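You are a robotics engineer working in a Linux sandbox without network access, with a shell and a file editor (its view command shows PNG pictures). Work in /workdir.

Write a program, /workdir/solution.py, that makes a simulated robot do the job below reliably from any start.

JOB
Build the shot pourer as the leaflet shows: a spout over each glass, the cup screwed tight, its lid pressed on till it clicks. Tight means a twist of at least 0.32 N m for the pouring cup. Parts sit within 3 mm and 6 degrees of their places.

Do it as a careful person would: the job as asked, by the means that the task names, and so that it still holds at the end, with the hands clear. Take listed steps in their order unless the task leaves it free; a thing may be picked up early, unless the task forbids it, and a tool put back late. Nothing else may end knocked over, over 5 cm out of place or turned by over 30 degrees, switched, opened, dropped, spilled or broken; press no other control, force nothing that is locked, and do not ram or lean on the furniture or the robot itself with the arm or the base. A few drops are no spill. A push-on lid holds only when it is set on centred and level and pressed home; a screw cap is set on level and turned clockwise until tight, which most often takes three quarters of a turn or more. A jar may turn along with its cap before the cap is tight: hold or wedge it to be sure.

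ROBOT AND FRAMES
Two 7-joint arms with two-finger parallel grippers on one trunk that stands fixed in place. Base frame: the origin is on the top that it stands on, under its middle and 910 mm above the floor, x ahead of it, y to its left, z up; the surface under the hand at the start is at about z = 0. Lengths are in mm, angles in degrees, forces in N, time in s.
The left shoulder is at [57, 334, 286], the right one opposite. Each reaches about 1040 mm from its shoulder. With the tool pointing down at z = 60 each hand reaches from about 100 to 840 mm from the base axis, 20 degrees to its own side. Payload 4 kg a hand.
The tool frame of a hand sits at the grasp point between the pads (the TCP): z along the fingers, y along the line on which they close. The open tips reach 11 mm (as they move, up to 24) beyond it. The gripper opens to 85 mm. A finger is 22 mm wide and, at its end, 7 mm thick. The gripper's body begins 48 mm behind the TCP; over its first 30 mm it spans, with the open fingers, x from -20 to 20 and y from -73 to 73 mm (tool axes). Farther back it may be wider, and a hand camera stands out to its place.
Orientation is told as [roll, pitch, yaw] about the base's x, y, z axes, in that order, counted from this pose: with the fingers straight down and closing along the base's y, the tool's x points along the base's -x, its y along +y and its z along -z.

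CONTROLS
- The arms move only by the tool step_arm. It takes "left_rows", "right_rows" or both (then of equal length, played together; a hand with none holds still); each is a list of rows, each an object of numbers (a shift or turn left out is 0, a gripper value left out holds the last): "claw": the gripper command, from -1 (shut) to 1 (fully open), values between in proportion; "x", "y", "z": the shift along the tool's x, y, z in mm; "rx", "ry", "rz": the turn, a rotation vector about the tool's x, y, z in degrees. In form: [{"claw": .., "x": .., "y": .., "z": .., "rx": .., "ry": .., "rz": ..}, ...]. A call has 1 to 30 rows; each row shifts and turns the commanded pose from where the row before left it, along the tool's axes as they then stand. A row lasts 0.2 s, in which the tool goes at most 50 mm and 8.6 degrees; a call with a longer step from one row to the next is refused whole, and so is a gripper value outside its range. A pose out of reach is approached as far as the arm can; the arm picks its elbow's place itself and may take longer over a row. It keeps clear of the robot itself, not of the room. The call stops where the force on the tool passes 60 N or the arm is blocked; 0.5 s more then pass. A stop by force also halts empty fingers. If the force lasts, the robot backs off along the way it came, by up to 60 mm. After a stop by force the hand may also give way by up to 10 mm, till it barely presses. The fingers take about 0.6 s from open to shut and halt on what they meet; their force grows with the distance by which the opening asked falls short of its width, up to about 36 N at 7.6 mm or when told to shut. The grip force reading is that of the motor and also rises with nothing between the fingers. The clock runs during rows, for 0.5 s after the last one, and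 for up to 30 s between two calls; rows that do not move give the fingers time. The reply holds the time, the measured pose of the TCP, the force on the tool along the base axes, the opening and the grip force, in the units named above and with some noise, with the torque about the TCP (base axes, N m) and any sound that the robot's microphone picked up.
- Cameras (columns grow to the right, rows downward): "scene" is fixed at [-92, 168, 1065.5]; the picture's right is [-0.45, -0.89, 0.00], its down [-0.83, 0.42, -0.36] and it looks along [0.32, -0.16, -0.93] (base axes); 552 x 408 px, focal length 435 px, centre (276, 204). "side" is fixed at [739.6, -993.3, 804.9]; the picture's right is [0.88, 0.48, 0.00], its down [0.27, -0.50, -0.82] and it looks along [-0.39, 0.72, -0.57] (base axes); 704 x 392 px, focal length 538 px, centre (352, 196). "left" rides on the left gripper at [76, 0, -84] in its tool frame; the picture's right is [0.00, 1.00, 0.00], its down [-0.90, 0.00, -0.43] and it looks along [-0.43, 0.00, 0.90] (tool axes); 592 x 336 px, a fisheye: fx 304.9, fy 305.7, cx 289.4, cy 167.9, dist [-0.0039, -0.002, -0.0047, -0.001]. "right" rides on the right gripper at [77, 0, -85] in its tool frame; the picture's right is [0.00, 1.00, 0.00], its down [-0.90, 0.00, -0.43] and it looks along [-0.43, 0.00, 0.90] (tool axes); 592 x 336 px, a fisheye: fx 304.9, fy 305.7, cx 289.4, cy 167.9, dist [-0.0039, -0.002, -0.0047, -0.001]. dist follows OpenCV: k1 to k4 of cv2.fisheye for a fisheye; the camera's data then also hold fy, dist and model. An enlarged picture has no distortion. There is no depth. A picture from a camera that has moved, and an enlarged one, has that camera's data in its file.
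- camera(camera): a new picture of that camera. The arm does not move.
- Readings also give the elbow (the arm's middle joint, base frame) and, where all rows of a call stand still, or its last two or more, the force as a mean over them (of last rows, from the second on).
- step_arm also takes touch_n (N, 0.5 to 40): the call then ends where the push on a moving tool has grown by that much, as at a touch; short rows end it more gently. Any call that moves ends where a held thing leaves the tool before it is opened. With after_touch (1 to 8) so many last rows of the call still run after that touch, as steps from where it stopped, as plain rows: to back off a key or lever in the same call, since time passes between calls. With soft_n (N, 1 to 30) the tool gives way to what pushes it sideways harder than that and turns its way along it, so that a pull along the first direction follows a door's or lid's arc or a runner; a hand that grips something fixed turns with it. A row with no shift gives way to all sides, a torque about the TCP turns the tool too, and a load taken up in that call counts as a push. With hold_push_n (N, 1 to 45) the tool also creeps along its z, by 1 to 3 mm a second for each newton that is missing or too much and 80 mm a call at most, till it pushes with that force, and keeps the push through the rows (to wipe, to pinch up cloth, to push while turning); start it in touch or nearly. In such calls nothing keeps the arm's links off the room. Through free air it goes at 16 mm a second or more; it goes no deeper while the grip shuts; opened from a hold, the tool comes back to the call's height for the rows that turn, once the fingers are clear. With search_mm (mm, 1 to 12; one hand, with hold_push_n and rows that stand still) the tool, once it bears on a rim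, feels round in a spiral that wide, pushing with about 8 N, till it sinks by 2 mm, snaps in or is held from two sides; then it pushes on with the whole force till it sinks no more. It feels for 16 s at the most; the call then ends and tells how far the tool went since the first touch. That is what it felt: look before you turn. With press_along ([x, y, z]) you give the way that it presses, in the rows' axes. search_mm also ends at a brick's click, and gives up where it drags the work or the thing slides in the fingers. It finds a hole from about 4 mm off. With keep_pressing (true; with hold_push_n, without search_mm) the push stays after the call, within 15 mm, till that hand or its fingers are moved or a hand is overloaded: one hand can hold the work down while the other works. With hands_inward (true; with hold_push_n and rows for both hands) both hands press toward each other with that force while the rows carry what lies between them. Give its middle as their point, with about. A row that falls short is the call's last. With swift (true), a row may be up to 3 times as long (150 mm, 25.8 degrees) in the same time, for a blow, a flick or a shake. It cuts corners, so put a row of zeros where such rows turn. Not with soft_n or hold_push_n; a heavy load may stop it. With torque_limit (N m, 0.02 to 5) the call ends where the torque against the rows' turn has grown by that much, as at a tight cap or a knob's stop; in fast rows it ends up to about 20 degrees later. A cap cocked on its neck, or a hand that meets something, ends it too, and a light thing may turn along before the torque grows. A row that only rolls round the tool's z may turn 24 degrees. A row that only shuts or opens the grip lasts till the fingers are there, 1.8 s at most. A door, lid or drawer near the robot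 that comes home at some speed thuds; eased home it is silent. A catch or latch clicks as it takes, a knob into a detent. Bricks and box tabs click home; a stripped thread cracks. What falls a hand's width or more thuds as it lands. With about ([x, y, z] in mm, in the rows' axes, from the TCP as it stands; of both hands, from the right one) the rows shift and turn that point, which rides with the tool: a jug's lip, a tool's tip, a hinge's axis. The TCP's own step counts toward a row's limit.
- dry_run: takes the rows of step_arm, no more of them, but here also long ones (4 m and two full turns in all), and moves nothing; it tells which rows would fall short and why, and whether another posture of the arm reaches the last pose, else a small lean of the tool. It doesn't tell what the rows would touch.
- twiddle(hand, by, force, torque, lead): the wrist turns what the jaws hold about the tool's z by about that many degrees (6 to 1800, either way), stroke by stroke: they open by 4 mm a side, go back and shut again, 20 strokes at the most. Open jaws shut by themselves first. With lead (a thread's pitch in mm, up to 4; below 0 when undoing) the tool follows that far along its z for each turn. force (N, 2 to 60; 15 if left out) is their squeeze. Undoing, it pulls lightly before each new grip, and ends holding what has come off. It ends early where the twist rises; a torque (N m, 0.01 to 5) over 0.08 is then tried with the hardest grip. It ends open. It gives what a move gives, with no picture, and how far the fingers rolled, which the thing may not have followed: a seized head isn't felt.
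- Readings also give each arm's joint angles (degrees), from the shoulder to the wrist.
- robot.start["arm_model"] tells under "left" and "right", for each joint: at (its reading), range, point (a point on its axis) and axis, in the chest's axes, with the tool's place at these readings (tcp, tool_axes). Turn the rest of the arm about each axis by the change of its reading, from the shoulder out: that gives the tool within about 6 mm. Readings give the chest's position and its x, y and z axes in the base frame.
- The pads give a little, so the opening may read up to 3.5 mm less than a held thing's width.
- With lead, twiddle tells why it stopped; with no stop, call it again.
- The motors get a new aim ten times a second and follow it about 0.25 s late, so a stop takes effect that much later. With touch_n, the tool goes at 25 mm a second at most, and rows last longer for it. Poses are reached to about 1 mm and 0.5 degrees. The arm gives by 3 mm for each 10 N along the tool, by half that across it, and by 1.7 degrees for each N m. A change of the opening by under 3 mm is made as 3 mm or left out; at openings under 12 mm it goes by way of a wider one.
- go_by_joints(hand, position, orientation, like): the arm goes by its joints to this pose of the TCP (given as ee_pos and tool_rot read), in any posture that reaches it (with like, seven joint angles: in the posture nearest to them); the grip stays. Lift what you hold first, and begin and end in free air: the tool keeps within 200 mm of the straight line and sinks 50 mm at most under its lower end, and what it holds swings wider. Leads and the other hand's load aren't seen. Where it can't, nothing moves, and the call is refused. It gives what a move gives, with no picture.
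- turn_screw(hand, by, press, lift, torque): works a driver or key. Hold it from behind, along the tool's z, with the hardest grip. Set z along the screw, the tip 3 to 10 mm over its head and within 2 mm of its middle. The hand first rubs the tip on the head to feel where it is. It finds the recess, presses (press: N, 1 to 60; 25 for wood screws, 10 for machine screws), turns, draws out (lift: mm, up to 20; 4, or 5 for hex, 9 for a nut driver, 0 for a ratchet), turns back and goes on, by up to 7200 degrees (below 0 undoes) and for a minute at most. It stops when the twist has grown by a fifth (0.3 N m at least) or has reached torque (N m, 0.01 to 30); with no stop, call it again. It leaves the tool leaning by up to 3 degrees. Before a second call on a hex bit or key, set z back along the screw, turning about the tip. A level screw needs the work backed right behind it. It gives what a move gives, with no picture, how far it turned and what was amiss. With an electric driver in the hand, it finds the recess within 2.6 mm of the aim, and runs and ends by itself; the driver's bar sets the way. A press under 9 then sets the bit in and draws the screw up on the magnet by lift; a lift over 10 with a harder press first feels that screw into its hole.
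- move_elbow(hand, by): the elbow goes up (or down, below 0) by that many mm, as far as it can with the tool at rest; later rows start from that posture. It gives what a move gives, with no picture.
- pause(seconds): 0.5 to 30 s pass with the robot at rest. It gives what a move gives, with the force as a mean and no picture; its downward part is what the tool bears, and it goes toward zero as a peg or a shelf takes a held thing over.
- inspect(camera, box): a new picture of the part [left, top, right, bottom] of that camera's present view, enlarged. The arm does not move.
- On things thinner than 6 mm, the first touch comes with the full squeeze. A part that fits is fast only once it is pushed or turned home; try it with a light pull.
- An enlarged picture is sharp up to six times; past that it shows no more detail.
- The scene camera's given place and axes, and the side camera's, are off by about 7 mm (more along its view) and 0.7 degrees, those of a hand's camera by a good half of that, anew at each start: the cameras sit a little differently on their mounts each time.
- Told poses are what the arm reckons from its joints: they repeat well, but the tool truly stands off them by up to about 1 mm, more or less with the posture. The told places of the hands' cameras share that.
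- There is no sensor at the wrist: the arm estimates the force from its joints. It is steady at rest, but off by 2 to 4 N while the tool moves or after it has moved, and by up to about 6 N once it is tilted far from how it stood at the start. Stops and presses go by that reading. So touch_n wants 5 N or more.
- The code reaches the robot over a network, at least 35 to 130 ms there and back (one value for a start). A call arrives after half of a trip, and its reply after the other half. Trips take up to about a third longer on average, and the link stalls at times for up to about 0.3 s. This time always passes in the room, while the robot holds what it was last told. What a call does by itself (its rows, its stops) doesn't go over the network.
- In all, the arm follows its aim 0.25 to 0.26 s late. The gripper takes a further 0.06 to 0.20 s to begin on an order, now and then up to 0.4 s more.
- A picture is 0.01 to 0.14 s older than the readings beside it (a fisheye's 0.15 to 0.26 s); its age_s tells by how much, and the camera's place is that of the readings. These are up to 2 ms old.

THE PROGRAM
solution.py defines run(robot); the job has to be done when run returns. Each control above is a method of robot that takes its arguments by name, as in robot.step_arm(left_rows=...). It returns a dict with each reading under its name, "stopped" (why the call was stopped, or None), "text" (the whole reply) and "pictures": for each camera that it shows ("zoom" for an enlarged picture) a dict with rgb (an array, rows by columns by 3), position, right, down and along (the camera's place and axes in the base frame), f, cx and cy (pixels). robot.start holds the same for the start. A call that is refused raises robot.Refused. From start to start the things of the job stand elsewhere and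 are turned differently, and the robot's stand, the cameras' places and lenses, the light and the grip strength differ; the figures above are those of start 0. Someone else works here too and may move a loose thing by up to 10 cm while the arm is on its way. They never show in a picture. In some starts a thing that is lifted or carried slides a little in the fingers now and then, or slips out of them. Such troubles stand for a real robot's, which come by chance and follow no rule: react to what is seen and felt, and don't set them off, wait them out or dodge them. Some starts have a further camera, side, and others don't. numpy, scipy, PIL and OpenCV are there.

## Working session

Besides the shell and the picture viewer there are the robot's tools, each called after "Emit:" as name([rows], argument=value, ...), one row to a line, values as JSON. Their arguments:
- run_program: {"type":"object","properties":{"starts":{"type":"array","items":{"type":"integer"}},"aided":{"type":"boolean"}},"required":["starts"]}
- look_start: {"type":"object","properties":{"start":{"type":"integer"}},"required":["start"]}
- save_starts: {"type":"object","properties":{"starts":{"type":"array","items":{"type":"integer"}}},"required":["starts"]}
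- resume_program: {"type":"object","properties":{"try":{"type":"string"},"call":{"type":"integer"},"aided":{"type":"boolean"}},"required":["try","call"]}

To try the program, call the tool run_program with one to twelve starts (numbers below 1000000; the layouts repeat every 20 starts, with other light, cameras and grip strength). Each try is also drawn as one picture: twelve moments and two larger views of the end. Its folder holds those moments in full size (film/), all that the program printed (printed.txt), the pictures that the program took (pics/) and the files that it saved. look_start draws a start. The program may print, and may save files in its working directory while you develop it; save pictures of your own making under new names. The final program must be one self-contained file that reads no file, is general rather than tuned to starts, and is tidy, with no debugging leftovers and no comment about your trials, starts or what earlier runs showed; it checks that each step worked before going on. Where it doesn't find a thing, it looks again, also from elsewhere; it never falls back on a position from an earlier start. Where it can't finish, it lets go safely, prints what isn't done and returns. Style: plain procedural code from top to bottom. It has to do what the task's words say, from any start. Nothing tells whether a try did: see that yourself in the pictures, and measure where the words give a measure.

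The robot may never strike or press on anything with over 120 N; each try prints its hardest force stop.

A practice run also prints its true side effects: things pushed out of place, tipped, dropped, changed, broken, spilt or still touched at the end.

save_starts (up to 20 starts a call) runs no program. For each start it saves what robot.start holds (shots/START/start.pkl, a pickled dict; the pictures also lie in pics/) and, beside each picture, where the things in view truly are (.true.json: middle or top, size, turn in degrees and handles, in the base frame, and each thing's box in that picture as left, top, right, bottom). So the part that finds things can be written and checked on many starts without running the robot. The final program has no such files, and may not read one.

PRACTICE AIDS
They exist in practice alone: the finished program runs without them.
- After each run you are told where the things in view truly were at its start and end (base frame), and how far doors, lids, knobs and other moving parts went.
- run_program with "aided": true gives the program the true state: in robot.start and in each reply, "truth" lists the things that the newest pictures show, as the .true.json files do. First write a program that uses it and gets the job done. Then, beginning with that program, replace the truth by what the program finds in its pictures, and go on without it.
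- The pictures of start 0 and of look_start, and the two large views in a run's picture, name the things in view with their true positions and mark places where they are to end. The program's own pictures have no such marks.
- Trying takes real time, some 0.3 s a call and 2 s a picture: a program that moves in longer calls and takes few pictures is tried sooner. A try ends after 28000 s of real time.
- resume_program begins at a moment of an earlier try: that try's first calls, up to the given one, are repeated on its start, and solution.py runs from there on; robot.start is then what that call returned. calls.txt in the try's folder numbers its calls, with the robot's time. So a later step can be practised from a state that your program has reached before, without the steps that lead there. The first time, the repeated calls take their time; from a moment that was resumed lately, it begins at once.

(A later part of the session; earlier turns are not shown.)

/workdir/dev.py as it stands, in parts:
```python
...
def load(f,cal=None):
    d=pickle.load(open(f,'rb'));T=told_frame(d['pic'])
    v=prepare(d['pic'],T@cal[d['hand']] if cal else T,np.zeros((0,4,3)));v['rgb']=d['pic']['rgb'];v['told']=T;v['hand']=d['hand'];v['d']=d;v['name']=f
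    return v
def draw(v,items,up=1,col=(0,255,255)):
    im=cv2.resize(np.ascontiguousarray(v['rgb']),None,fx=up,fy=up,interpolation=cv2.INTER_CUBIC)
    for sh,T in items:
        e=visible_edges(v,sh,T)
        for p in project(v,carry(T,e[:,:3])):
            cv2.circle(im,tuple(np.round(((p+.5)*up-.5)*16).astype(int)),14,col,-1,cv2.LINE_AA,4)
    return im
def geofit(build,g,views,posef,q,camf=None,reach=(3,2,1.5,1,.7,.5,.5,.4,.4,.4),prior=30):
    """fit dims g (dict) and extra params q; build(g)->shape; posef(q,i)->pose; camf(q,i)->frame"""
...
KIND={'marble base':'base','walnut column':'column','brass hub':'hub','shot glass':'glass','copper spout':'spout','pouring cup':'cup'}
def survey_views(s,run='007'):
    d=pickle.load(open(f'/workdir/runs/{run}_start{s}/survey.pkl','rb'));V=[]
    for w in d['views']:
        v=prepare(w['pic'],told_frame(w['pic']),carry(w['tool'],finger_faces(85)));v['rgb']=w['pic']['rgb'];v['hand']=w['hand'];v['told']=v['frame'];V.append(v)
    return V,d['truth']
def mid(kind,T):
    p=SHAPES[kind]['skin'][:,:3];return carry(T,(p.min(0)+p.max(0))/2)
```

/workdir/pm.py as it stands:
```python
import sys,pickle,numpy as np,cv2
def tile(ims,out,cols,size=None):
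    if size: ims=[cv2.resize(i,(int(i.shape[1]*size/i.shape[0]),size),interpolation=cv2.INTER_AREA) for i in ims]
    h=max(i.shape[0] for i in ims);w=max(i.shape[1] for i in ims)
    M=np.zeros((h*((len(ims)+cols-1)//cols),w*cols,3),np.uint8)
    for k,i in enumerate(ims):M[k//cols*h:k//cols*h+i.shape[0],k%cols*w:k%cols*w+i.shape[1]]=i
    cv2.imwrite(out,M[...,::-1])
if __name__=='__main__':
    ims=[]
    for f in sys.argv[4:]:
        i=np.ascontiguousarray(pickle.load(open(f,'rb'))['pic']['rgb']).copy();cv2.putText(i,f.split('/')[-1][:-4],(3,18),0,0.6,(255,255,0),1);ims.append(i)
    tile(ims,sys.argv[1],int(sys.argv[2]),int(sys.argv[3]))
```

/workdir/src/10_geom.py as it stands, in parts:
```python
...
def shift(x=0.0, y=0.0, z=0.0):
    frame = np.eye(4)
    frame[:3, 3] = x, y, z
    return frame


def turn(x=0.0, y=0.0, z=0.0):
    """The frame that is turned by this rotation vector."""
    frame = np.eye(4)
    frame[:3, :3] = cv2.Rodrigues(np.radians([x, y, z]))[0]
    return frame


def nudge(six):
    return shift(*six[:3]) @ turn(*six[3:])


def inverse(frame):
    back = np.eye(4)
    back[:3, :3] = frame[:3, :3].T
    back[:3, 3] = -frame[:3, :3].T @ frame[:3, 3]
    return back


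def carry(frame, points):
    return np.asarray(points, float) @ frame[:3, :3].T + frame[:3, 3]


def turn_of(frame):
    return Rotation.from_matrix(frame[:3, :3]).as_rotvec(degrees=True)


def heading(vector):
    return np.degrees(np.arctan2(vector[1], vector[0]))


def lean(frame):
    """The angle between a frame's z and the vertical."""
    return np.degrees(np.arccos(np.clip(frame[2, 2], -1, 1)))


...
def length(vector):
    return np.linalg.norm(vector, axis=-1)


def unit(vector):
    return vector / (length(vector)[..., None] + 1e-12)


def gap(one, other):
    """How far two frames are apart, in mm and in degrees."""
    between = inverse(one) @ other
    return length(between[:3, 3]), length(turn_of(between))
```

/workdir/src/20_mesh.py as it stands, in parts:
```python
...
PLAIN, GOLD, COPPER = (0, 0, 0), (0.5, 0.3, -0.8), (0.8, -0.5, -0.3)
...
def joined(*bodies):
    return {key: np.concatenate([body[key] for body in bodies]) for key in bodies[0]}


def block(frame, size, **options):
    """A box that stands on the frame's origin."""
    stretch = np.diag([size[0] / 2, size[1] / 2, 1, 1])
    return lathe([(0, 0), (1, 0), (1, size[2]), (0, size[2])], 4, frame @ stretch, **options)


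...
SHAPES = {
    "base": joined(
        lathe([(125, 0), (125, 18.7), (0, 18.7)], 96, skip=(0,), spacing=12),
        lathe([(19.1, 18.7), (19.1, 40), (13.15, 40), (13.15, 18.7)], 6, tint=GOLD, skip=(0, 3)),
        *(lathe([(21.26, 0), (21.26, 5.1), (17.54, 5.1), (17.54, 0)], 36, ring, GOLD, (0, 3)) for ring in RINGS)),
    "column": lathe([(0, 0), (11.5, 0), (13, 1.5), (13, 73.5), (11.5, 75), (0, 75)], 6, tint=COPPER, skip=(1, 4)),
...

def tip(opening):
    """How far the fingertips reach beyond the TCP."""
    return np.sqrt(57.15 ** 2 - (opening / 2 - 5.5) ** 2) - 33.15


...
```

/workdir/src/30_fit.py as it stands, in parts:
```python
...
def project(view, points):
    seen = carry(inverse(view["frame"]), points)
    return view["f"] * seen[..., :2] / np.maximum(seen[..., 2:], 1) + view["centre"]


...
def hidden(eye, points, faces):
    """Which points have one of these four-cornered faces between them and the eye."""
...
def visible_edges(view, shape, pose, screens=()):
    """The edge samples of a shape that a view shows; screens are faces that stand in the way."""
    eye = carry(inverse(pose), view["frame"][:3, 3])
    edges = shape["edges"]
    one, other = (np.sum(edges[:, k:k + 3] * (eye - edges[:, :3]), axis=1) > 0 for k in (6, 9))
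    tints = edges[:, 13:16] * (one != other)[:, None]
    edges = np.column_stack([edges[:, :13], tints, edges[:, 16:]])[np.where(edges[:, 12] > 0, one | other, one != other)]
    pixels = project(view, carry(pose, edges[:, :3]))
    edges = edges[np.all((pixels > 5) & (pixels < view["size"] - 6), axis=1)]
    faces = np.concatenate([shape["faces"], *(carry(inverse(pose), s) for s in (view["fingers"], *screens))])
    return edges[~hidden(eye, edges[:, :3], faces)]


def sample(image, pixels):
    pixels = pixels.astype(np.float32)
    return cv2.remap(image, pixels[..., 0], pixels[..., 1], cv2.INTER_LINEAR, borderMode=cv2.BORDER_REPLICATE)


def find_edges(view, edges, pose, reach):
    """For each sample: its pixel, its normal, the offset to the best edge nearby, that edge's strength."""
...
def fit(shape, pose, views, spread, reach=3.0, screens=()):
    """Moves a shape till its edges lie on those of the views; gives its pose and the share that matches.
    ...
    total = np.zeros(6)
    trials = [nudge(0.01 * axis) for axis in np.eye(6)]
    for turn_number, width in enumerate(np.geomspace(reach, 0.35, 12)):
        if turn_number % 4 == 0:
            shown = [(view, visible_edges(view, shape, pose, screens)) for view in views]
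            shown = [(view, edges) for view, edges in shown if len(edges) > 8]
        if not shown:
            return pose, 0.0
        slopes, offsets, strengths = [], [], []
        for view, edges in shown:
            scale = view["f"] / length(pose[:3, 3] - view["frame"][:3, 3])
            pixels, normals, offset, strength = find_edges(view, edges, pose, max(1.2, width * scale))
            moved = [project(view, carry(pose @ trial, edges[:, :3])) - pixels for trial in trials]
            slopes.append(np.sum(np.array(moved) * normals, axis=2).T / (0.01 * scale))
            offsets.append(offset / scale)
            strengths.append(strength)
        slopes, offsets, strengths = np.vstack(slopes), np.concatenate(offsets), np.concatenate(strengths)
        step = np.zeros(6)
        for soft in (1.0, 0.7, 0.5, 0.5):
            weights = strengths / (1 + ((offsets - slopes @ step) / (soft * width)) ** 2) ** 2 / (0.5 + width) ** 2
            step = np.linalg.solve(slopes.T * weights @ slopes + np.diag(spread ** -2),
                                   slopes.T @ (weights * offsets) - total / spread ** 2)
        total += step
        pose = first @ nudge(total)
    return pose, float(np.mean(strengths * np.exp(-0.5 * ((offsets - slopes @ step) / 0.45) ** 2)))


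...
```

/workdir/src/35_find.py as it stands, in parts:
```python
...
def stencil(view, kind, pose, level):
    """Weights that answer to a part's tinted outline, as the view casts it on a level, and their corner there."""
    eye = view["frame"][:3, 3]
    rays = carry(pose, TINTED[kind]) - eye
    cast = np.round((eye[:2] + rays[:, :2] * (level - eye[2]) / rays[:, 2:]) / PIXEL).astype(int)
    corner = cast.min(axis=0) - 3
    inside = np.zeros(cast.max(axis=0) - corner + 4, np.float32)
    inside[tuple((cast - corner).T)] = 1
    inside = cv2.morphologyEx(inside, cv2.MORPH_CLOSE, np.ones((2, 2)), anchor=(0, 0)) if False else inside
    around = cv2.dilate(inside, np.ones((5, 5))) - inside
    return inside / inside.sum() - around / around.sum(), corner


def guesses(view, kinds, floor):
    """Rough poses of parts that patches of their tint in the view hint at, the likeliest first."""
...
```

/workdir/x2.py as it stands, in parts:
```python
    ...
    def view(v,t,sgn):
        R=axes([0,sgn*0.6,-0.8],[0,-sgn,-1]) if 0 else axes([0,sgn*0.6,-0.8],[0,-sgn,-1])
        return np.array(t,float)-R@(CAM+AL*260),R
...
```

```bash
cd /workdir && cat > c6.py <<'E'
from dev import *
# stand-in calibration of the survey views from the true base pose
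CAL={}
for s in (1,3,6,7,10,13,14,16,17,19):
    V,truth=survey_views(s);b=[t for t in truth if t['name']=='marble base'][0]
    B=shift(b['centre'][0],b['centre'][1],9)@turn(z=b['yaw']);CAL[s]={}
    for h,vs in (('left',V[:2]),('right',V[4:6])):
        T,sc=fit(SHAPES['base'],B,vs,(10,10,10,.4,.4,.4),6);T,sc=fit(SHAPES['base'],T,vs,(10,10,10,.2,.2,.2),2)
        CAL[s][h]=inverse(vs[0]['told'])@B@inverse(T)@vs[0]['told']
        print(s,h,round(sc,2),CAL[s][h][:3,3],turn_of(CAL[s][h]),end=' | ')
    print()
pickle.dump(CAL,open('cal_s.pkl','wb'))
def desk(g):
    return joined(block(shift(z=-9),(g['X'],g['Y'],9),spacing=12,skip=(1,)),
       block(shift(g['x0'],0,g['z0'])@turn(y=-g['a'])@shift(g['L']/2,0,-3),(g['L'],g['W'],3),spacing=8,skip=(1,)))
out=[]
for s in (3,10,16,17):
    V,truth=survey_views(s);b=[t for t in truth if t['name']=='marble base'][0]
    for v in V:v['frame']=v['told']@CAL[s][v['hand']]
    T0=shift(442,b['centre'][1],9)
    g,q=geofit(desk,dict(X=555,Y=900,x0=80,z0=5,a=40,L=260,W=420),V,lambda q,i:T0@nudge(q),np.zeros(6),reach=(12,10,8,6,4,3,2,1.5,1,1),prior=np.r_[30,30,.01,.01,.01,3]);print(q)
    out+=[draw(V[i],[(desk(g),T0@nudge(q))]) for i in (0,2,5,7)]
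tile(out[:8],'v/a.png',4,450)
E
python c6.py
```

```text
1 left 0.78 [-1.73  5.44 -8.13] [-0.17 -0.07 -0.  ] | 1 right 0.2 [-1.26 -4.83 -6.42] [-0.    0.05 -0.09] | 
3 left 0.81 [-0.75  3.81 -4.49] [-0.25 -0.61  0.21] | 3 right 0.53 [ 3.4  -3.61  8.97] [-0.17  0.07  0.04] | 
6 left 0.79 [3.66 0.32 4.42] [-0.11 -0.12  0.27] | 6 right 0.51 [-1.64 -0.37  5.19] [-0.06  0.01 -0.25] | 
7 left 0.82 [0.02 0.06 3.74] [ 0.02 -0.11 -0.05] | 7 right 0.79 [-4.88 -2.94 -2.96] [-0.11  0.33  0.03] | 
10 left 0.63 [-4.26 -4.23  3.15] [0.14 0.11 0.2 ] | 10 right 0.79 [-5.29  2.92  0.33] [-0.1   0.38 -0.07] | 
13 left 0.57 [-5.05  0.7  -1.44] [-0.06 -0.02 -0.43] | 13 right 0.34 [ 3.77 -9.63  0.53] [-0.    0.29 -0.35] | 
14 left 0.67 [0.31 0.69 8.21] [ 0.02  0.29 -0.09] | 14 right 0.87 [ 1.36 -1.4  -6.06] [-0.14 -0.04 -0.22] | 
16 left 0.78 [ 0.85 -1.79 -3.77] [ 0.01  0.17 -0.05] | 16 right 0.84 [ 0.87 -0.14  0.09] [-0.05 -0.03  0.05] | 
17 left 0.85 [ 0.27  2.08 -5.2 ] [-0.41  0.16  0.27] | 17 right 0.77 [-2.65  1.75  2.77] [-0.1   0.11  0.13] | 
19 left 0.76 [-2.94 -0.03  4.  ] [-0.29  0.04 -0.29] | 19 right 0.69 [-4.55  1.41  3.06] [-0.04 -0.03 -0.45] | 
{'X': 553.98, 'Y': 900.89, 'x0': 75.99, 'z0': 7.0, 'a': 60.06, 'L': 260.0, 'W': 420.0} [ 0.91 -0.3   0.   -0.   -0.    0.12] rms 0.253
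[ 0.91 -0.3   0.   -0.   -0.    0.12]
{'X': 552.16, 'Y': 902.23, 'x0': 77.66, 'z0': 7.04, 'a': 59.64, 'L': 260.0, 'W': 420.0} [-0.77 -0.06 -0.    0.   -0.   -0.01] rms 0.247
[-0.77 -0.06 -0.    0.   -0.   -0.01]
{'X': 553.8, 'Y': 900.17, 'x0': 76.09, 'z0': 8.81, 'a': 59.64, 'L': 260.0, 'W': 420.0} [-0.83 -0.01  0.    0.01 -0.    0.  ] rms 0.185
[-0.83 -0.01  0.    0.01 -0.    0.  ]
{'X': 555.71, 'Y': 900.85, 'x0': 75.41, 'z0': 7.47, 'a': 60.37, 'L': 260.0, 'W': 420.0} [ 0.39 -0.21 -0.   -0.    0.   -0.03] rms 0.247
[ 0.39 -0.21 -0.   -0.    0.   -0.03]
```

View /workdir/v/a.png

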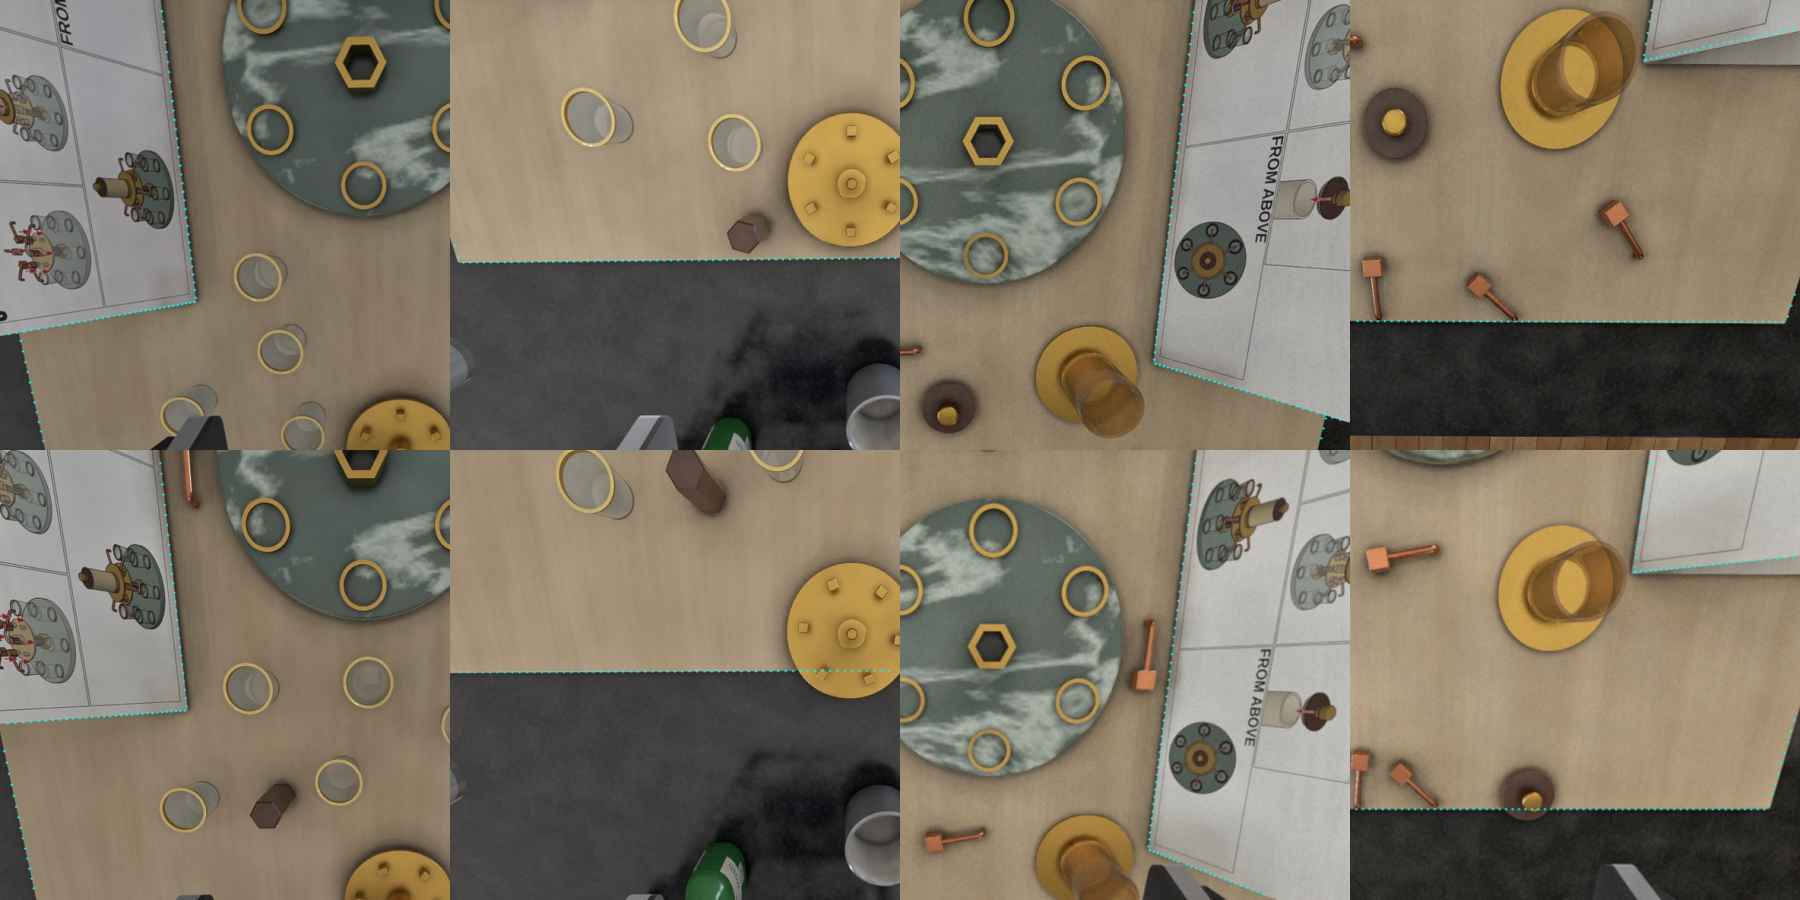

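```bash
cd /workdir
python - <<'E'
s=open('src/30_fit.py').read()
a=s.index("    one, other = (np.sum(edges[:, k:k + 3]");b=s.index("    pixels = project(view, carry(pose, edges[:, :3]))\n    edges = edges[np.all")
s=s[:a]+'''    facing = np.array([np.sum(edges[:, k:k + 3] * unit(eye - edges[:, :3]), axis=1) for k in (6, 9)])
    outline = facing.min(axis=0) < np.where(edges[:, 12] > 0, 0.3, 0)
    edges = np.column_stack([edges[:, :13], edges[:, 13:16] * outline[:, None], edges[:, 16:]])
    edges = edges[(facing.max(axis=0) > 0) & (outline | (edges[:, 12] > 0))]
'''+s[b:]
open('src/30_fit.py','w').write(s)
s=open('src/35_find.py').read()
s=s.replace("    inside = cv2.morphologyEx(inside, cv2.MORPH_CLOSE, np.ones((2, 2)), anchor=(0, 0)) if False else inside\n","")
open('src/35_find.py','w').write(s)
E
cat > c7.py <<'E'
from dev import *
CAL={}
for s in (1,3,6,7,10,13,14,16,17,19):
    V,truth=survey_views(s);b=[t for t in truth if t['name']=='marble base'][0]
    B=shift(b['centre'][0],b['centre'][1],9)@turn(z=b['yaw']);CAL[s]={}
    for h,vs in (('left',V[:2]),('right',V[4:6])):
        t=time.time()
        G=[g for v in vs for g in guesses(v,['base'],9)];G.sort(key=lambda g:-g[0]);t1=time.time()
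        T,sc=fit(SHAPES['base'],G[0][2],vs,(5,5,10,.5,.5,3),4);t2=time.time();T,sc2=fit(SHAPES['base'],T,vs,(10,10,10,.5,.5,.5),2)
        T=T@turn(z=60*round(turn_of(inverse(T)@B)[2]/60))
        CAL[s][h]=inverse(vs[0]['told'])@B@inverse(T)@vs[0]['told']
        print(s,h,round(G[0][0],2),round(sc,2),round(sc2,2),CAL[s][h][:3,3],turn_of(CAL[s][h]),end=' | ')
    print(round(t1-t,2),round(t2-t1,2))
pickle.dump(CAL,open('cal_s.pkl','wb'))
E
python c7.py
```

```text
1 left 0.49 0.78 0.78 [-1.45  5.12 -8.23] [-0.21 -0.1  -0.01] | 1 right 0.36 0.66 0.66 [-2.   -8.44 -7.6 ] [-0.01  0.21  0.03] | 0.53 0.42
3 left 0.4 0.81 0.82 [ 0.22  2.63 -5.09] [-0.41 -0.71  0.17] | 3 right 0.52 0.52 0.52 [ 3.1  -3.95  8.82] [-0.21  0.11  0.05] | 1.11 0.37
6 left 0.55 0.79 0.79 [ 3.98 -0.31  4.14] [-0.19 -0.16  0.26] | 6 right 0.44 0.49 0.5 [-0.79 -0.87  3.23] [-0.24 -0.07 -0.42] | 0.51 0.21
7 left 0.35 0.82 0.82 [0.37 0.02 3.73] [ 0.01 -0.14 -0.07] | 7 right 0.41 0.79 0.79 [-6.19 -2.88 -2.94] [-0.1   0.48  0.08] | 0.76 0.28
10 left 0.29 0.63 0.64 [-6.4  -2.72  3.8 ] [0.34 0.32 0.33] | 10 right 0.54 0.79 0.79 [-6.1   2.94  0.39] [-0.1   0.48 -0.04] | 0.83 0.28
13 left 0.55 0.57 0.57 [-3.85  0.45 -1.62] [-0.09 -0.16 -0.47] | 13 right 0.38 0.34 0.34 [ 3.82 -9.14  0.81] [ 0.07  0.3  -0.39] | 0.33 0.21
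14 left 0.26 0.67 0.67 [-0.36  0.46  7.94] [-0.02  0.36 -0.05] | 14 right 0.4 0.87 0.87 [ 1.83 -1.72 -6.23] [-0.19 -0.09 -0.24] | 1.21 0.61
16 left 0.63 0.78 0.78 [-0.19 -1.31 -3.74] [0.07 0.28 0.01] | 16 right 0.33 0.84 0.84 [ 0.81 -0.56 -0.16] [-0.1  -0.02  0.05] | 1.79 0.39
17 left 0.56 0.85 0.85 [ 0.15  1.63 -5.46] [-0.48  0.17  0.27] | 17 right 0.49 0.77 0.77 [-2.87  1.27  2.5 ] [-0.17  0.14  0.14] | 1.57 0.73
19 left 0.53 0.76 0.76 [-2.53 -1.05  3.67] [-0.42 -0.01 -0.3 ] | 19 right 0.24 0.7 0.7 [-2.97  1.    2.81] [-0.1  -0.21 -0.53] | 0.96 0.43
```

```bash
cd /workdir && cat > c8.py <<'E'
from dev import *
CAL=pickle.load(open('cal_s.pkl','rb'));out=[]
for s,i in ((13,4),(6,4),(13,0),(14,4)):
    V,truth=survey_views(s);b=[t for t in truth if t['name']=='marble base'][0]
    B=shift(b['centre'][0],b['centre'][1],9)@turn(z=b['yaw']);v=V[i];v['frame']=v['told']@CAL[s][v['hand']]
    c=project(v,B[:3,3]).astype(int);print(s,[round(v['grain'],3) for v in V])
    e=visible_edges(v,SHAPES['base'],B);px,n,o,st=find_edges(v,e,B,1.2);print(st.mean(),np.percentile(abs(o),[50,75,90]))
    for im in (cv2.resize(v['rgb'],None,fx=3,fy=3,interpolation=cv2.INTER_CUBIC),draw(v,[(SHAPES['base'],B)],3)):
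        out.append(im[max(0,c[1]*3-100):,max(0,c[0]*3-400):][:500,:500])
tile(out,'v/a.png',4)
E
python c8.py
```

```text
13 [0.045, 0.051, 0.041, 0.046, 0.038, 0.032, 0.041, 0.038]
0.9021397742446935 [1.02 1.86 2.83]
6 [0.051, 0.065, 0.05, 0.06, 0.053, 0.039, 0.049, 0.044]
0.9063272052720867 [1.25 1.72 2.4 ]
13 [0.045, 0.051, 0.041, 0.046, 0.038, 0.032, 0.041, 0.038]
0.9368369286518909 [1.16 1.97 2.57]
14 [0.058, 0.065, 0.062, 0.065, 0.053, 0.043, 0.049, 0.042]
0.9223721464701695 [0.15 0.28 0.49]
```

View /workdir/v/a.png

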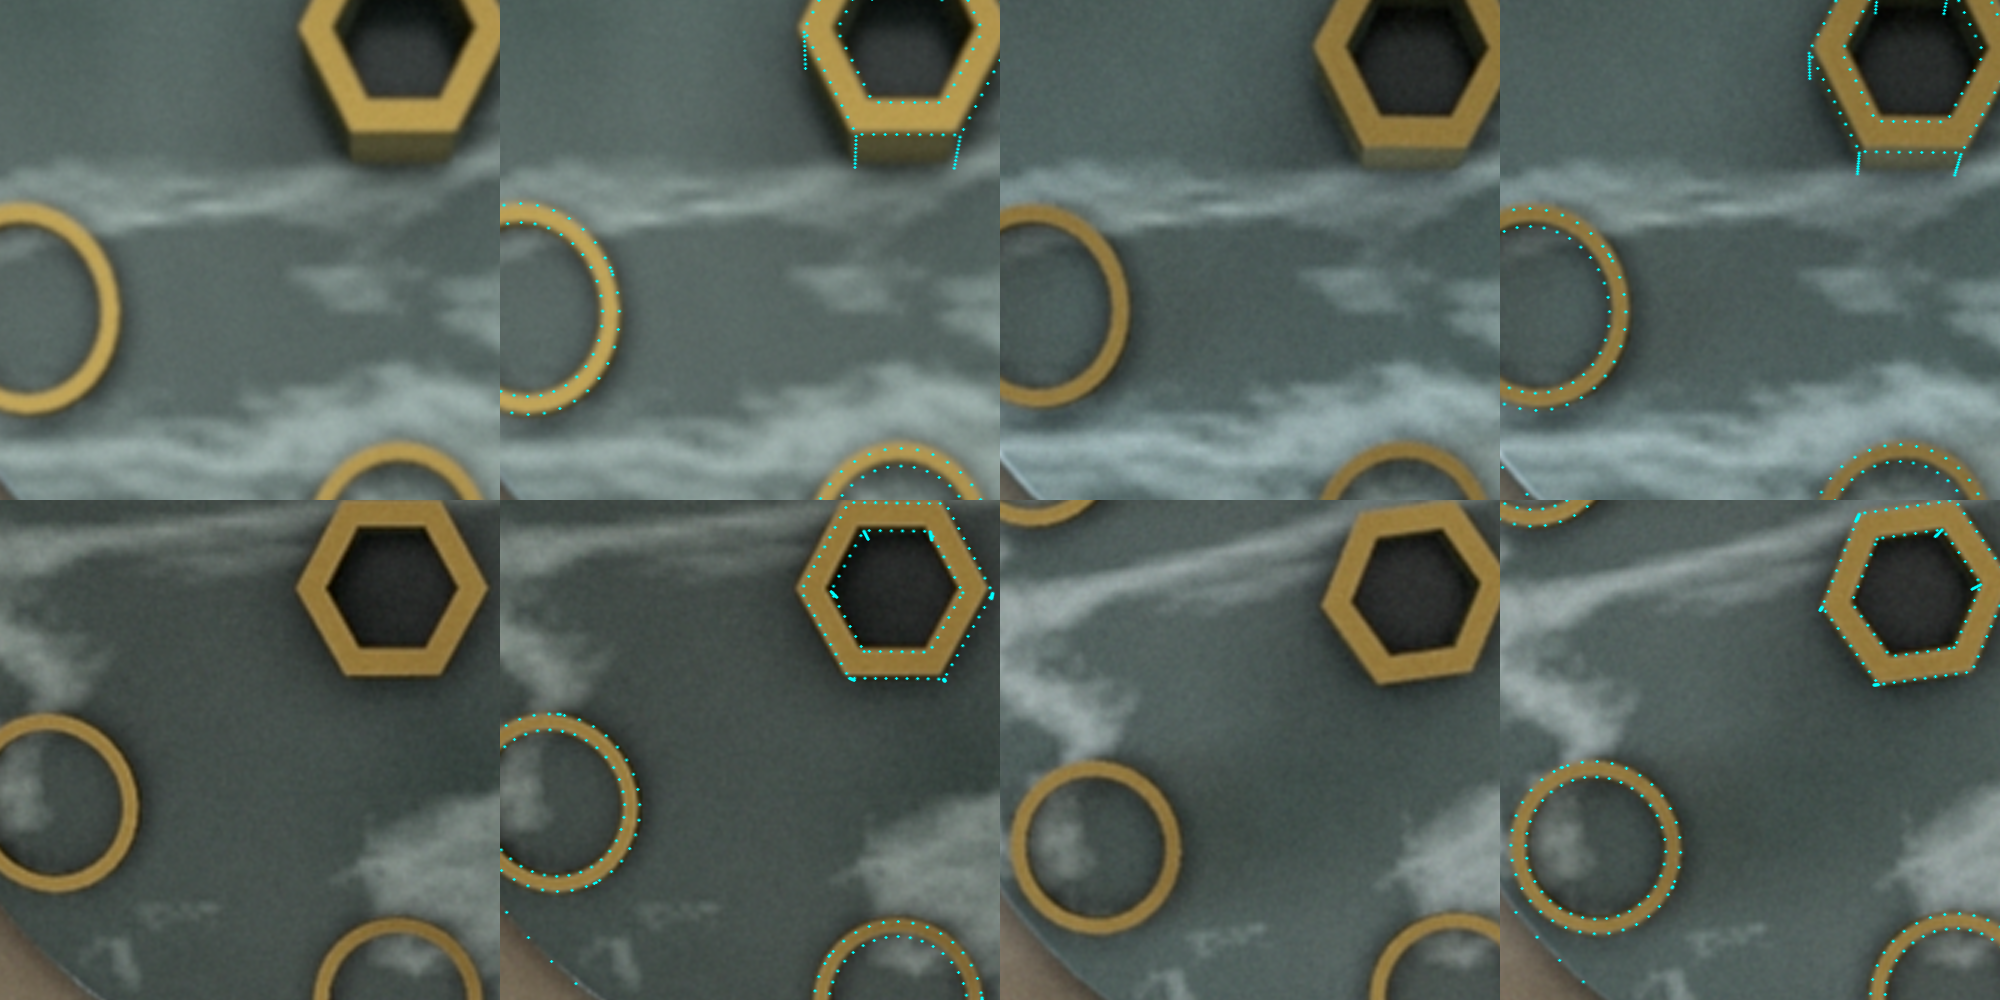

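```bash
cd /workdir && cat > c8.py <<'E'
from dev import *
CAL=pickle.load(open('cal_s.pkl','rb'));out=[]
for s,i in ((13,4),(6,4),(3,4),(13,0),(10,0),(14,4)):
    V,truth=survey_views(s);b=[t for t in truth if t['name']=='marble base'][0]
    d=pickle.load(open(f'/workdir/runs/007_start{s}/survey.pkl','rb'))['views']
    B=shift(b['centre'][0],b['centre'][1],9)@turn(z=b['yaw'])
    for j in (i,i+1):
        v=V[j];v['frame']=v['told']@CAL[s][v['hand']]
        T,sc=fit(SHAPES['base'],B,[v],(5,5,10,1,1,3),3);e=inverse(B)@T
        print(s,j,round(sc,2),e[:3,3],turn_of(e),v['told'][:3,3],{k:x for k,x in d[j]['pic'].items() if k in('age_s',)},d[j]['tool'][:3,3])
print(d[0]['pic'].keys())
E
python c8.py; cat runs/007_start13/calls.txt | head -20
```

```text
13 4 0.63 [-1.66 -0.91 -3.29] [-0.18  0.1   0.5 ] [319.6 -98.8 490.8] {'age_s': 0.18} [ 320.1 -159.8  393.3]
13 5 0.66 [-0.3   0.74 -4.75] [0.2  0.03 0.59] [319.8 -98.9 490.8] {'age_s': 0.18} [ 320.1 -159.8  393.3]
6 4 0.79 [-0.6   0.88  2.01] [0.06 0.1  0.07] [320.9 -97.9 490.4] {'age_s': 0.242} [ 319.9 -159.1  393.6]
6 5 0.83 [ 0.42 -0.46  1.52] [-0.09 -0.04  0.15] [321.  -98.3 490. ] {'age_s': 0.245} [ 319.9 -159.1  393.6]
3 4 0.86 [-3.45  1.17  1.14] [ 0.    0.52 -0.08] [318.3 -98.8 490.4] {'age_s': 0.243} [ 319.9 -160.6  392.6]
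3 5 0.88 [-0.02 -0.   -0.03] [-0.01  0.03  0.  ] [318.4 -99.1 490.4] {'age_s': 0.22} [ 319.9 -160.6  392.6]
13 0 0.88 [0.95 0.95 0.3 ] [-0.23 -0.17  0.63] [319.2 100.1 490.2] {'age_s': 0.249} [319.8 160.6 393.9]
13 1 0.88 [ 0.03 -0.11 -0.24] [-0.2  -0.08  0.  ] [319.1 100.1 490.1] {'age_s': 0.229} [319.8 160.6 393.9]
10 0 0.85 [ 0.78  0.76 -2.26] [-0.27  0.1   0.07] [318.7  98.8 490.3] {'age_s': 0.177} [319.4 160.2 393.8]
10 1 0.84 [ 0.48 -0.53 -2.04] [-0.58  0.03 -0.13] [318.7  98.8 490.4] {'age_s': 0.193} [319.4 160.2 393.8]
14 4 0.87 [ 0.07  0.07 -0.17] [ 0.12 -0.03  0.01] [321.1 -99.  491. ] {'age_s': 0.208} [ 320.  -160.3  394.2]
14 5 0.89 [-0.04 -0.08 -0.14] [-0.09 -0.02  0.01] [321.2 -99.1 491. ] {'age_s': 0.231} [ 320.  -160.3  394.2]
dict_keys(['position', 'right', 'down', 'along', 'f', 'cx', 'cy', 'age_s', 'rgb'])
1 3.5 s step_arm
2 6.3 s step_arm
3 6.4 s inspect
4 6.5 s inspect
5 8.4 s step_arm
6 8.5 s inspect
7 8.6 s inspect
8 10.3 s step_arm
9 12.1 s step_arm
10 12.2 s inspect
11 12.3 s inspect
12 14.1 s step_arm
13 14.1 s inspect
14 14.2 s inspect
15 16.0 s step_arm
```

```bash
cd /workdir
python - <<'E'
s=open('src/30_fit.py').read()
s=s.replace('''        slopes, offsets, strengths = [], [], []
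''','''        slopes, offsets, strengths, slack = [], [], [], []
''').replace('''            strengths.append(strength)
''','''            strengths.append(strength)
            slack.append(np.full(len(edges), np.hypot(0.35, 0.7 / scale)))
''').replace("((offsets - slopes @ step) / 0.45) ** 2)))","((offsets - slopes @ step) / np.hstack(slack)) ** 2)))")
s=s.replace('''    faces = np.concatenate([shape["faces"], *(carry(inverse(pose), s) for s in (view["fingers"], *screens))])
    return edges[~hidden(eye, edges[:, :3], faces)]''','''    edges = edges[::len(edges) // 500 + 1]
    faces = np.concatenate([shape["faces"], *(carry(inverse(pose), s) for s in (view["fingers"], *screens))])
    return edges[~hidden(eye, edges[:, :3], faces)]''')
open('src/30_fit.py','w').write(s)
s=open('src/20_mesh.py').read()
s=s.replace('''

def tip(opening)''','''BOARD = (554, 901, 9)
LEAFLET = block(shift(76, 0, 7) @ turn(y=-60) @ shift(150, 0, -3), (300, 420, 3), skip=(1,), spacing=6)
DESK = joined(block(shift(z=-9), BOARD, skip=(1,), spacing=12), LEAFLET)


def tip(opening)''')
open('src/20_mesh.py','w').write(s)
E
cat > src/35_find.py <<'E'
# ---------------------------------------------------------------- finding the parts

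GRID, CORNER, CELLS = 2.5, np.array([-80, -340]), (440, 680)
GROUND = np.dstack((np.mgrid[:CELLS[0], :CELLS[1]] + CORNER[:, None, None]) * GRID)
TINTS = {"base": GOLD, "hub": GOLD, "cup": GOLD, "glass": GOLD, "column": COPPER, "spout": COPPER, "lid": COPPER}
TINTED = {kind: shape["skin"][np.all(shape["skin"][:, 3:] == TINTS[kind], axis=1), :3] for kind, shape in SHAPES.items()}
SYMMETRY = {"base": 60, "column": 60, "hub": 60, "spout": 360, "glass": 0, "cup": 0, "lid": 0}
TIPPED = {"column": [turn(y=90)], "glass": [turn(y=84)], "cup": [turn(y=106)], "lid": [turn(y=129)],
          "spout": [turn(x=90), turn(x=-90), turn(x=180), turn(y=-90)]}
MATCH = 0.5


def points_of(part):
    return carry(part["pose"], SHAPES[part["kind"]]["skin"][:, :3])


def faces_of(parts):
    return [carry(part["pose"], SHAPES[part["kind"]]["faces"]) for part in parts]


def middle(part):
    points = carry(part["pose"], SHAPES[part["kind"]]["skin"][::9, :3])
    return (points.min(axis=0) + points.max(axis=0)) / 2


def stood(kind, attitude):
    """The pose in which a part, turned so, rests with its middle over the origin."""
    part = {"kind": kind, "pose": attitude}
    return shift(*-middle(part)[:2], -points_of(part)[:, 2].min()) @ attitude


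def ways_to_rest(kind):
    upright = [turn(z=yaw) for yaw in range(0, SYMMETRY[kind] or 1, 5 if kind == "base" else 15)]
    tipped = [turn(z=yaw) @ attitude for attitude in TIPPED.get(kind, ()) for yaw in range(0, 360, 15)]
    return [stood(kind, attitude) for attitude in upright + tipped]


RESTS = {kind: ways_to_rest(kind) for kind in SHAPES}


def cast(view, points, level):
    """The cells of the ground grid in front of which a view sees these points."""
    eye = view["frame"][:3, 3]
    rays = points - eye
    return np.round((eye[:2] + rays[:, :2] * (level - eye[2]) / np.minimum(rays[:, 2:], -1)) / GRID).astype(int) - CORNER


def hints(view, kinds, floor, explained=()):
    """Rough poses of parts of one tint, from those patches of it in a view that no known points explain."""
    level = floor + 15
    pixels = project(view, np.dstack([GROUND, np.full(CELLS, level)]))
    tinted = sample(cv2.GaussianBlur(view[TINTS[kinds[0]]], (0, 0), 0.8), pixels)
    marked = (tinted > 0.12) & (tinted > cv2.blur(tinted, (7, 7)) + 0.08)
    known = np.zeros(CELLS, np.uint8)
    for points in explained:
        known[tuple(np.clip(cast(view, points, level), 0, np.subtract(CELLS, 1)).T)] = 1
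    free = np.all((pixels > 0) & (pixels < view["size"] - 1), axis=2) & (cv2.dilate(known, np.ones((4, 4))) == 0)
    tinted *= free
    tiles, counts = np.unique((np.argwhere((marked & free)[72:-72, 72:-72]) + 72) // 24, axis=0, return_counts=True)
    found = []
    for tile in tiles[counts > 8]:
        for kind in kinds:
            answers = []
            for rest in RESTS[kind]:
                pose = shift(*(tile * 24 + 12 + CORNER) * GRID, floor) @ rest
                cells = cast(view, carry(pose, TINTED[kind]), level)
                low, high = cells.min(axis=0) - 2, cells.max(axis=0) + 3
                if min(low) < 20 or max(high + 20 - CELLS) > 0:
                    continue
                inside = np.zeros(high - low, np.float32)
                inside[tuple((cells - low).T)] = 1
                around = cv2.dilate(inside, np.ones((5, 5))) - inside
                answer = cv2.matchTemplate(tinted[low[0] - 20:high[0] + 20, low[1] - 20:high[1] + 20],
                                           inside / inside.sum() - around / around.sum(), cv2.TM_CCORR)
                best = np.array(np.unravel_index(answer.argmax(), answer.shape)) - 20
                if abs(best).max() < 20 and answer.max() > (0.12 if kind in ("glass", "base") else 0.2):
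                    answers.append({"kind": kind, "pose": shift(*best * GRID, 0) @ pose,
                                    "score": answer.max() * inside.sum() ** 0.25})
            found += sorted(answers, key=lambda hint: -hint["score"])[:5]
    return found


def share_shown(view, part, screens=()):
    """The share of a part that lies within a view, with nothing in front of it."""
    points = points_of(part)[::23]
    pixels = project(view, points)
    inside = np.all((pixels > 0) & (pixels < view["size"]), axis=1)
    return np.mean(inside & ~hidden(view["frame"][:3, 3], points, np.concatenate([view["fingers"], *screens])))


def measured(part, views, others=(), reach=4.0):
    """A loose part, fitted anew to the views that show it best."""
    screens = faces_of([other for other in others if length(middle(other) - middle(part)) < 150])
    shares = [share_shown(view, part, screens) for view in views]
    ranks = np.argsort([length(view["frame"][:3, 3] - middle(part)) / (share + 0.01) for view, share in zip(views, shares)])
    views = [views[k] for k in ranks[:3] if shares[k] > 0.6]
    shape = SHAPES[part["kind"]]
    pose, score = fit(shape, part["pose"], views, (5, 5, 5, 8, 8, 8), reach, screens)
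    if lean(pose) < 7 and score > 0.2:
        level = shift(*pose[:3, 3]) @ turn(z=heading(pose[:3, 0]))
        level, level_score = fit(shape, level, views, (4, 4, 4, 0.01, 0.01, 5), 2.0, screens)
        if level_score > score - 0.04:
            pose, score = level, level_score
    return {"kind": part["kind"], "pose": pose, "score": score}


def alike(one, other):
    return (one["kind"] == other["kind"] and length(middle(one) - middle(other)) < 7
            and gap(one["pose"], other["pose"])[1] < 10)


def recognise(views, desk, known):
    """The parts that these views show besides the known ones, the large kinds first."""
    found = []
    for kinds in (("hub", "cup"), ("lid", "column", "spout"), ("glass",)):
        explained = [carry(desk, LEAFLET["skin"][:, :3])] + [
            carry(part["pose"], TINTED[part["kind"]]) if part["kind"] in ("base", "glass") else points_of(part)
            for part in known + found]
        rough = sorted((hint for view in views for hint in hints(view, kinds, desk[2, 3], explained)),
                       key=lambda hint: -hint["score"])
        while rough:
            near = [length(middle(hint) - middle(rough[0])) < 25 for hint in rough]
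            rivals = []
            for hint in (hint for hint, close in zip(rough, near) if close):
                if len(rivals) < 8 and not any(alike(hint, rival) for rival in rivals):
                    rivals.append(hint)
            rough = [hint for hint, close in zip(rough, near) if not close]
            best = max((measured(rival, views, known + found) for rival in rivals), key=lambda part: part["score"])
            LOG.append((best,len(rivals)))
            if best["score"] > MATCH:
                found.append(best)
                taken = points_of(best)[::7, :2]
                rough = [hint for hint in rough if length(taken - middle(hint)[:2]).min() > 8]
    return found
LOG=[]

E
cat > c9.py <<'E'
from dev import *
CAL=pickle.load(open('cal_s.pkl','rb'))
for s in map(int,sys.argv[1:]):
    V,truth=survey_views(s);b=[t for t in truth if t['name']=='marble base'][0]
    for v in V:v['frame']=v['told']@CAL[s][v['hand']]
    B=shift(b['centre'][0],b['centre'][1],9)@turn(z=b['yaw']);t=time.time()
    desk,sc=fit(DESK,shift(B[0,3]+103,B[1,3],9),V,(30,30,.01,.01,.01,3),25)
    LOG.clear();F=recognise(V,desk,[dict(kind='base',pose=B)]);o=f'{s}: desk {desk[:2,3]} {sc:.2f} t={time.time()-t:.0f} n={sum(n for _,n in LOG)}\n'
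    for tr in truth:
        k=KIND[tr['name']]
        if k=='base':continue
        c=[f for f in F if f['kind']==k and length(mid(k,f['pose'])[:2]-tr['centre'][:2])<20]
        if not c:o+=f" MISSING {k}{tr['centre']}";continue
        f=c[0];F=[x for x in F if x is not f];e=length(mid(k,f['pose'])-tr['centre'])
        o+=f" {k[:2]}{f['score']:.2f}"+(f"(e{e:.0f},t{lean(f['pose']):.0f}/{tr['tilt']})" if e>4 or abs(lean(f['pose'])-tr['tilt'])>4 else '')
    print(o);print('   extra',[(f['kind'],round(f['score'],2),middle(f).round().tolist(),int(lean(f['pose']))) for f in F],'rej',sorted([(round(b['score'],2),b['kind']) for b,n in LOG if b['score']<=MATCH])[::-1][:4])
E
export OMP_NUM_THREADS=1 OPENBLAS_NUM_THREADS=1; (python c9.py 1 3 6 7 10 > /tmp/o1 &  python c9.py 13 14 16 17 19 >/tmp/o2; wait); cat /tmp/o1 /tmp/o2
```

```text
1: desk [442.1   70.05] 0.67 t=22 n=221
 co0.63 hu0.57 gl0.65 sp0.63(e7,t8/9) gl0.50 MISSING spout[157.0, -67.0, 16.0] MISSING glass[332.0, 236.0, 37.0] MISSING spout[150.0, 24.0, 7.0] MISSING glass[334.0, 329.0, 37.0] sp0.60 gl0.72 sp0.67 gl0.59 sp0.60(e6,t0/0) MISSING cup[519.0, -223.0, 57.0]
   extra [('lid', 0.77, [433.0, -364.0, 25.0], 4)] rej [(0.5, 'glass'), (0.48, 'glass'), (0.46, 'spout'), (0.45, 'cup')]
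3: desk [442.83 -30.25] 0.74 t=22 n=313
 co0.62 hu0.61 gl0.57(e8,t0/0) sp0.55(e9,t0/0) MISSING glass[97.0, 191.0, 19.0] MISSING spout[241.0, -227.0, 19.0] gl0.74 MISSING spout[172.0, -335.0, 13.0] gl0.81 sp0.64(e3,t6/0) gl0.83 sp0.76(e3,t4/0) gl0.75 sp0.67(e4,t0/0) cu0.58
   extra [('lid', 0.73, [708.0, -610.0, 34.0], 122), ('lid', 0.81, [540.0, -610.0, 33.0], 122), ('lid', 0.67, [149.0, -608.0, 34.0], 122), ('lid', 0.73, [376.0, -609.0, 34.0], 122), ('glass', 0.61, [441.0, 624.0, 24.0], 90)] rej [(0.49, 'spout'), (0.49, 'lid'), (0.45, 'spout'), (0.37, 'glass')]
6: desk [441.7   19.68] 0.53 t=24 n=202
 MISSING column[311.0, 262.0, 47.0] hu0.53 gl0.80 sp0.56(e10,t170/0) gl0.54 sp0.55(e12,t15/14) gl0.68(e4,t6/0) sp0.73(e7,t0/0) gl0.70 sp0.62(e3,t0/9) gl0.64 sp0.51(e5,t180/0) gl0.73 sp0.71(e6,t0/0) cu0.57
   extra [('lid', 0.7, [483.0, -375.0, 25.0], 3)] rej [(0.5, 'column'), (0.44, 'column'), (0.42, 'column'), (0.19, 'lid')]
7: desk [442.37 -30.47] 0.67 t=24 n=232
 MISSING column[346.0, 140.0, 47.0] hu0.59 gl0.57 sp0.61 gl0.53(e12,t84/84) sp0.65 gl0.78 sp0.77 gl0.67 MISSING spout[145.0, -281.0, 7.0] gl0.62 sp0.63 gl0.75 sp0.52(e32,t94/11) cu0.51
   extra [('spout', 0.55, [334.0, -457.0, 22.0], 169), ('lid', 0.69, [463.0, -389.0, 24.0], 4), ('glass', 0.54, [442.0, 624.0, 23.0], 90)] rej [(0.48, 'spout'), (0.4, 'column'), (0.27, 'glass'), (0.25, 'spout')]
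10: desk [442.29 -80.43] 0.63 t=33 n=343
 co0.64(e5,t0/0) MISSING hub[304.0, 335.0, 35.0] gl0.85 sp0.59 gl0.90 sp0.60 gl0.92 sp0.58 gl0.83 sp0.53 gl0.85 sp0.71 gl0.65(e7,t0/0) sp0.50 cu0.50
   extra [('lid', 0.73, [436.0, -504.0, 32.0], 131)] rej [(0.47, 'hub'), (0.46, 'glass'), (0.39, 'column'), (0.36, 'spout')]
13: desk [441.14  70.33] 0.55 t=20 n=253
 co0.79 MISSING hub[371.0, 541.0, 30.0] gl0.83 sp0.60 gl0.69 sp0.61(e10,t10/11) gl0.58 sp0.74 gl0.91 sp0.52(e3,t7/0) gl0.93 sp0.55(e8,t0/0) gl0.84 sp0.66(e2,t4/11) cu0.67
   extra [('lid', 0.52, [353.0, -342.0, 31.0], 0)] rej [(0.46, 'column'), (0.41, 'spout'), (0.38, 'cup'), (0.33, 'hub')]
14: desk [441.68 -79.3 ] 0.64 t=25 n=266
 MISSING column[405.0, 250.0, 47.0] hu0.63 gl0.54 sp0.64(e30,t100/11) MISSING glass[98.0, 100.0, 19.0] sp0.82 gl0.87 sp0.61 MISSING glass[510.0, 263.0, 37.0] sp0.60(e4,t172/0) gl0.80 sp0.73 gl0.76 sp0.72(e1,t5/0) cu0.53
   extra [('lid', 0.66, [344.0, -473.0, 34.0], 132), ('glass', 0.54, [463.0, 616.0, 30.0], 86)] rej [(0.47, 'glass'), (0.43, 'column'), (0.41, 'glass'), (0.31, 'spout')]
16: desk [441.94  70.34] 0.69 t=15 n=245
 co0.81 MISSING hub[354.0, 534.0, 31.0] gl0.80 sp0.57 gl0.71(e4,t0/0) sp0.67 gl0.84 sp0.56 gl0.95 sp0.69 gl0.81 sp0.76 gl0.84 sp0.74 cu0.76
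   extra [('lid', 0.76, [502.0, -325.0, 33.0], 132)] rej [(0.48, 'column'), (0.41, 'cup'), (0.28, 'hub'), (0.26, 'glass')]
17: desk [441.67  19.77] 0.74 t=19 n=283
 co0.84 MISSING hub[370.0, 489.0, 30.0] gl0.60(e11,t3/0) sp0.75(e8,t2/0) gl0.85 sp0.52 gl0.85(e5,t5/0) MISSING spout[147.0, 44.0, 7.0] gl0.59 sp0.66(e4,t4/9) gl0.81 sp0.57(e2,t9/0) gl0.61 sp0.69 cu0.59
   extra [('lid', 0.59, [416.0, -374.0, 29.0], 0)] rej [(0.49, 'spout'), (0.48, 'column'), (0.38, 'hub'), (0.36, 'spout')]
19: desk [441.59  69.53] 0.51 t=37 n=231
 co0.61(e8,t0/0) hu0.51 gl0.62 MISSING spout[142.0, -233.0, 15.0] gl0.86 MISSING spout[152.0, -86.0, 15.0] gl0.62(e4,t0/0) sp0.58(e3,t6/0) gl0.55 sp0.61(e3,t173/0) MISSING glass[318.0, 237.0, 37.0] MISSING spout[314.0, -207.0, 19.0] gl0.54(e13,t0/0) MISSING spout[380.0, -376.0, 16.0] cu0.54
   extra [('lid', 0.7, [506.0, -274.0, 27.0], 4)] rej [(0.5, 'spout'), (0.49, 'spout'), (0.49, 'spout'), (0.49, 'glass')]
```

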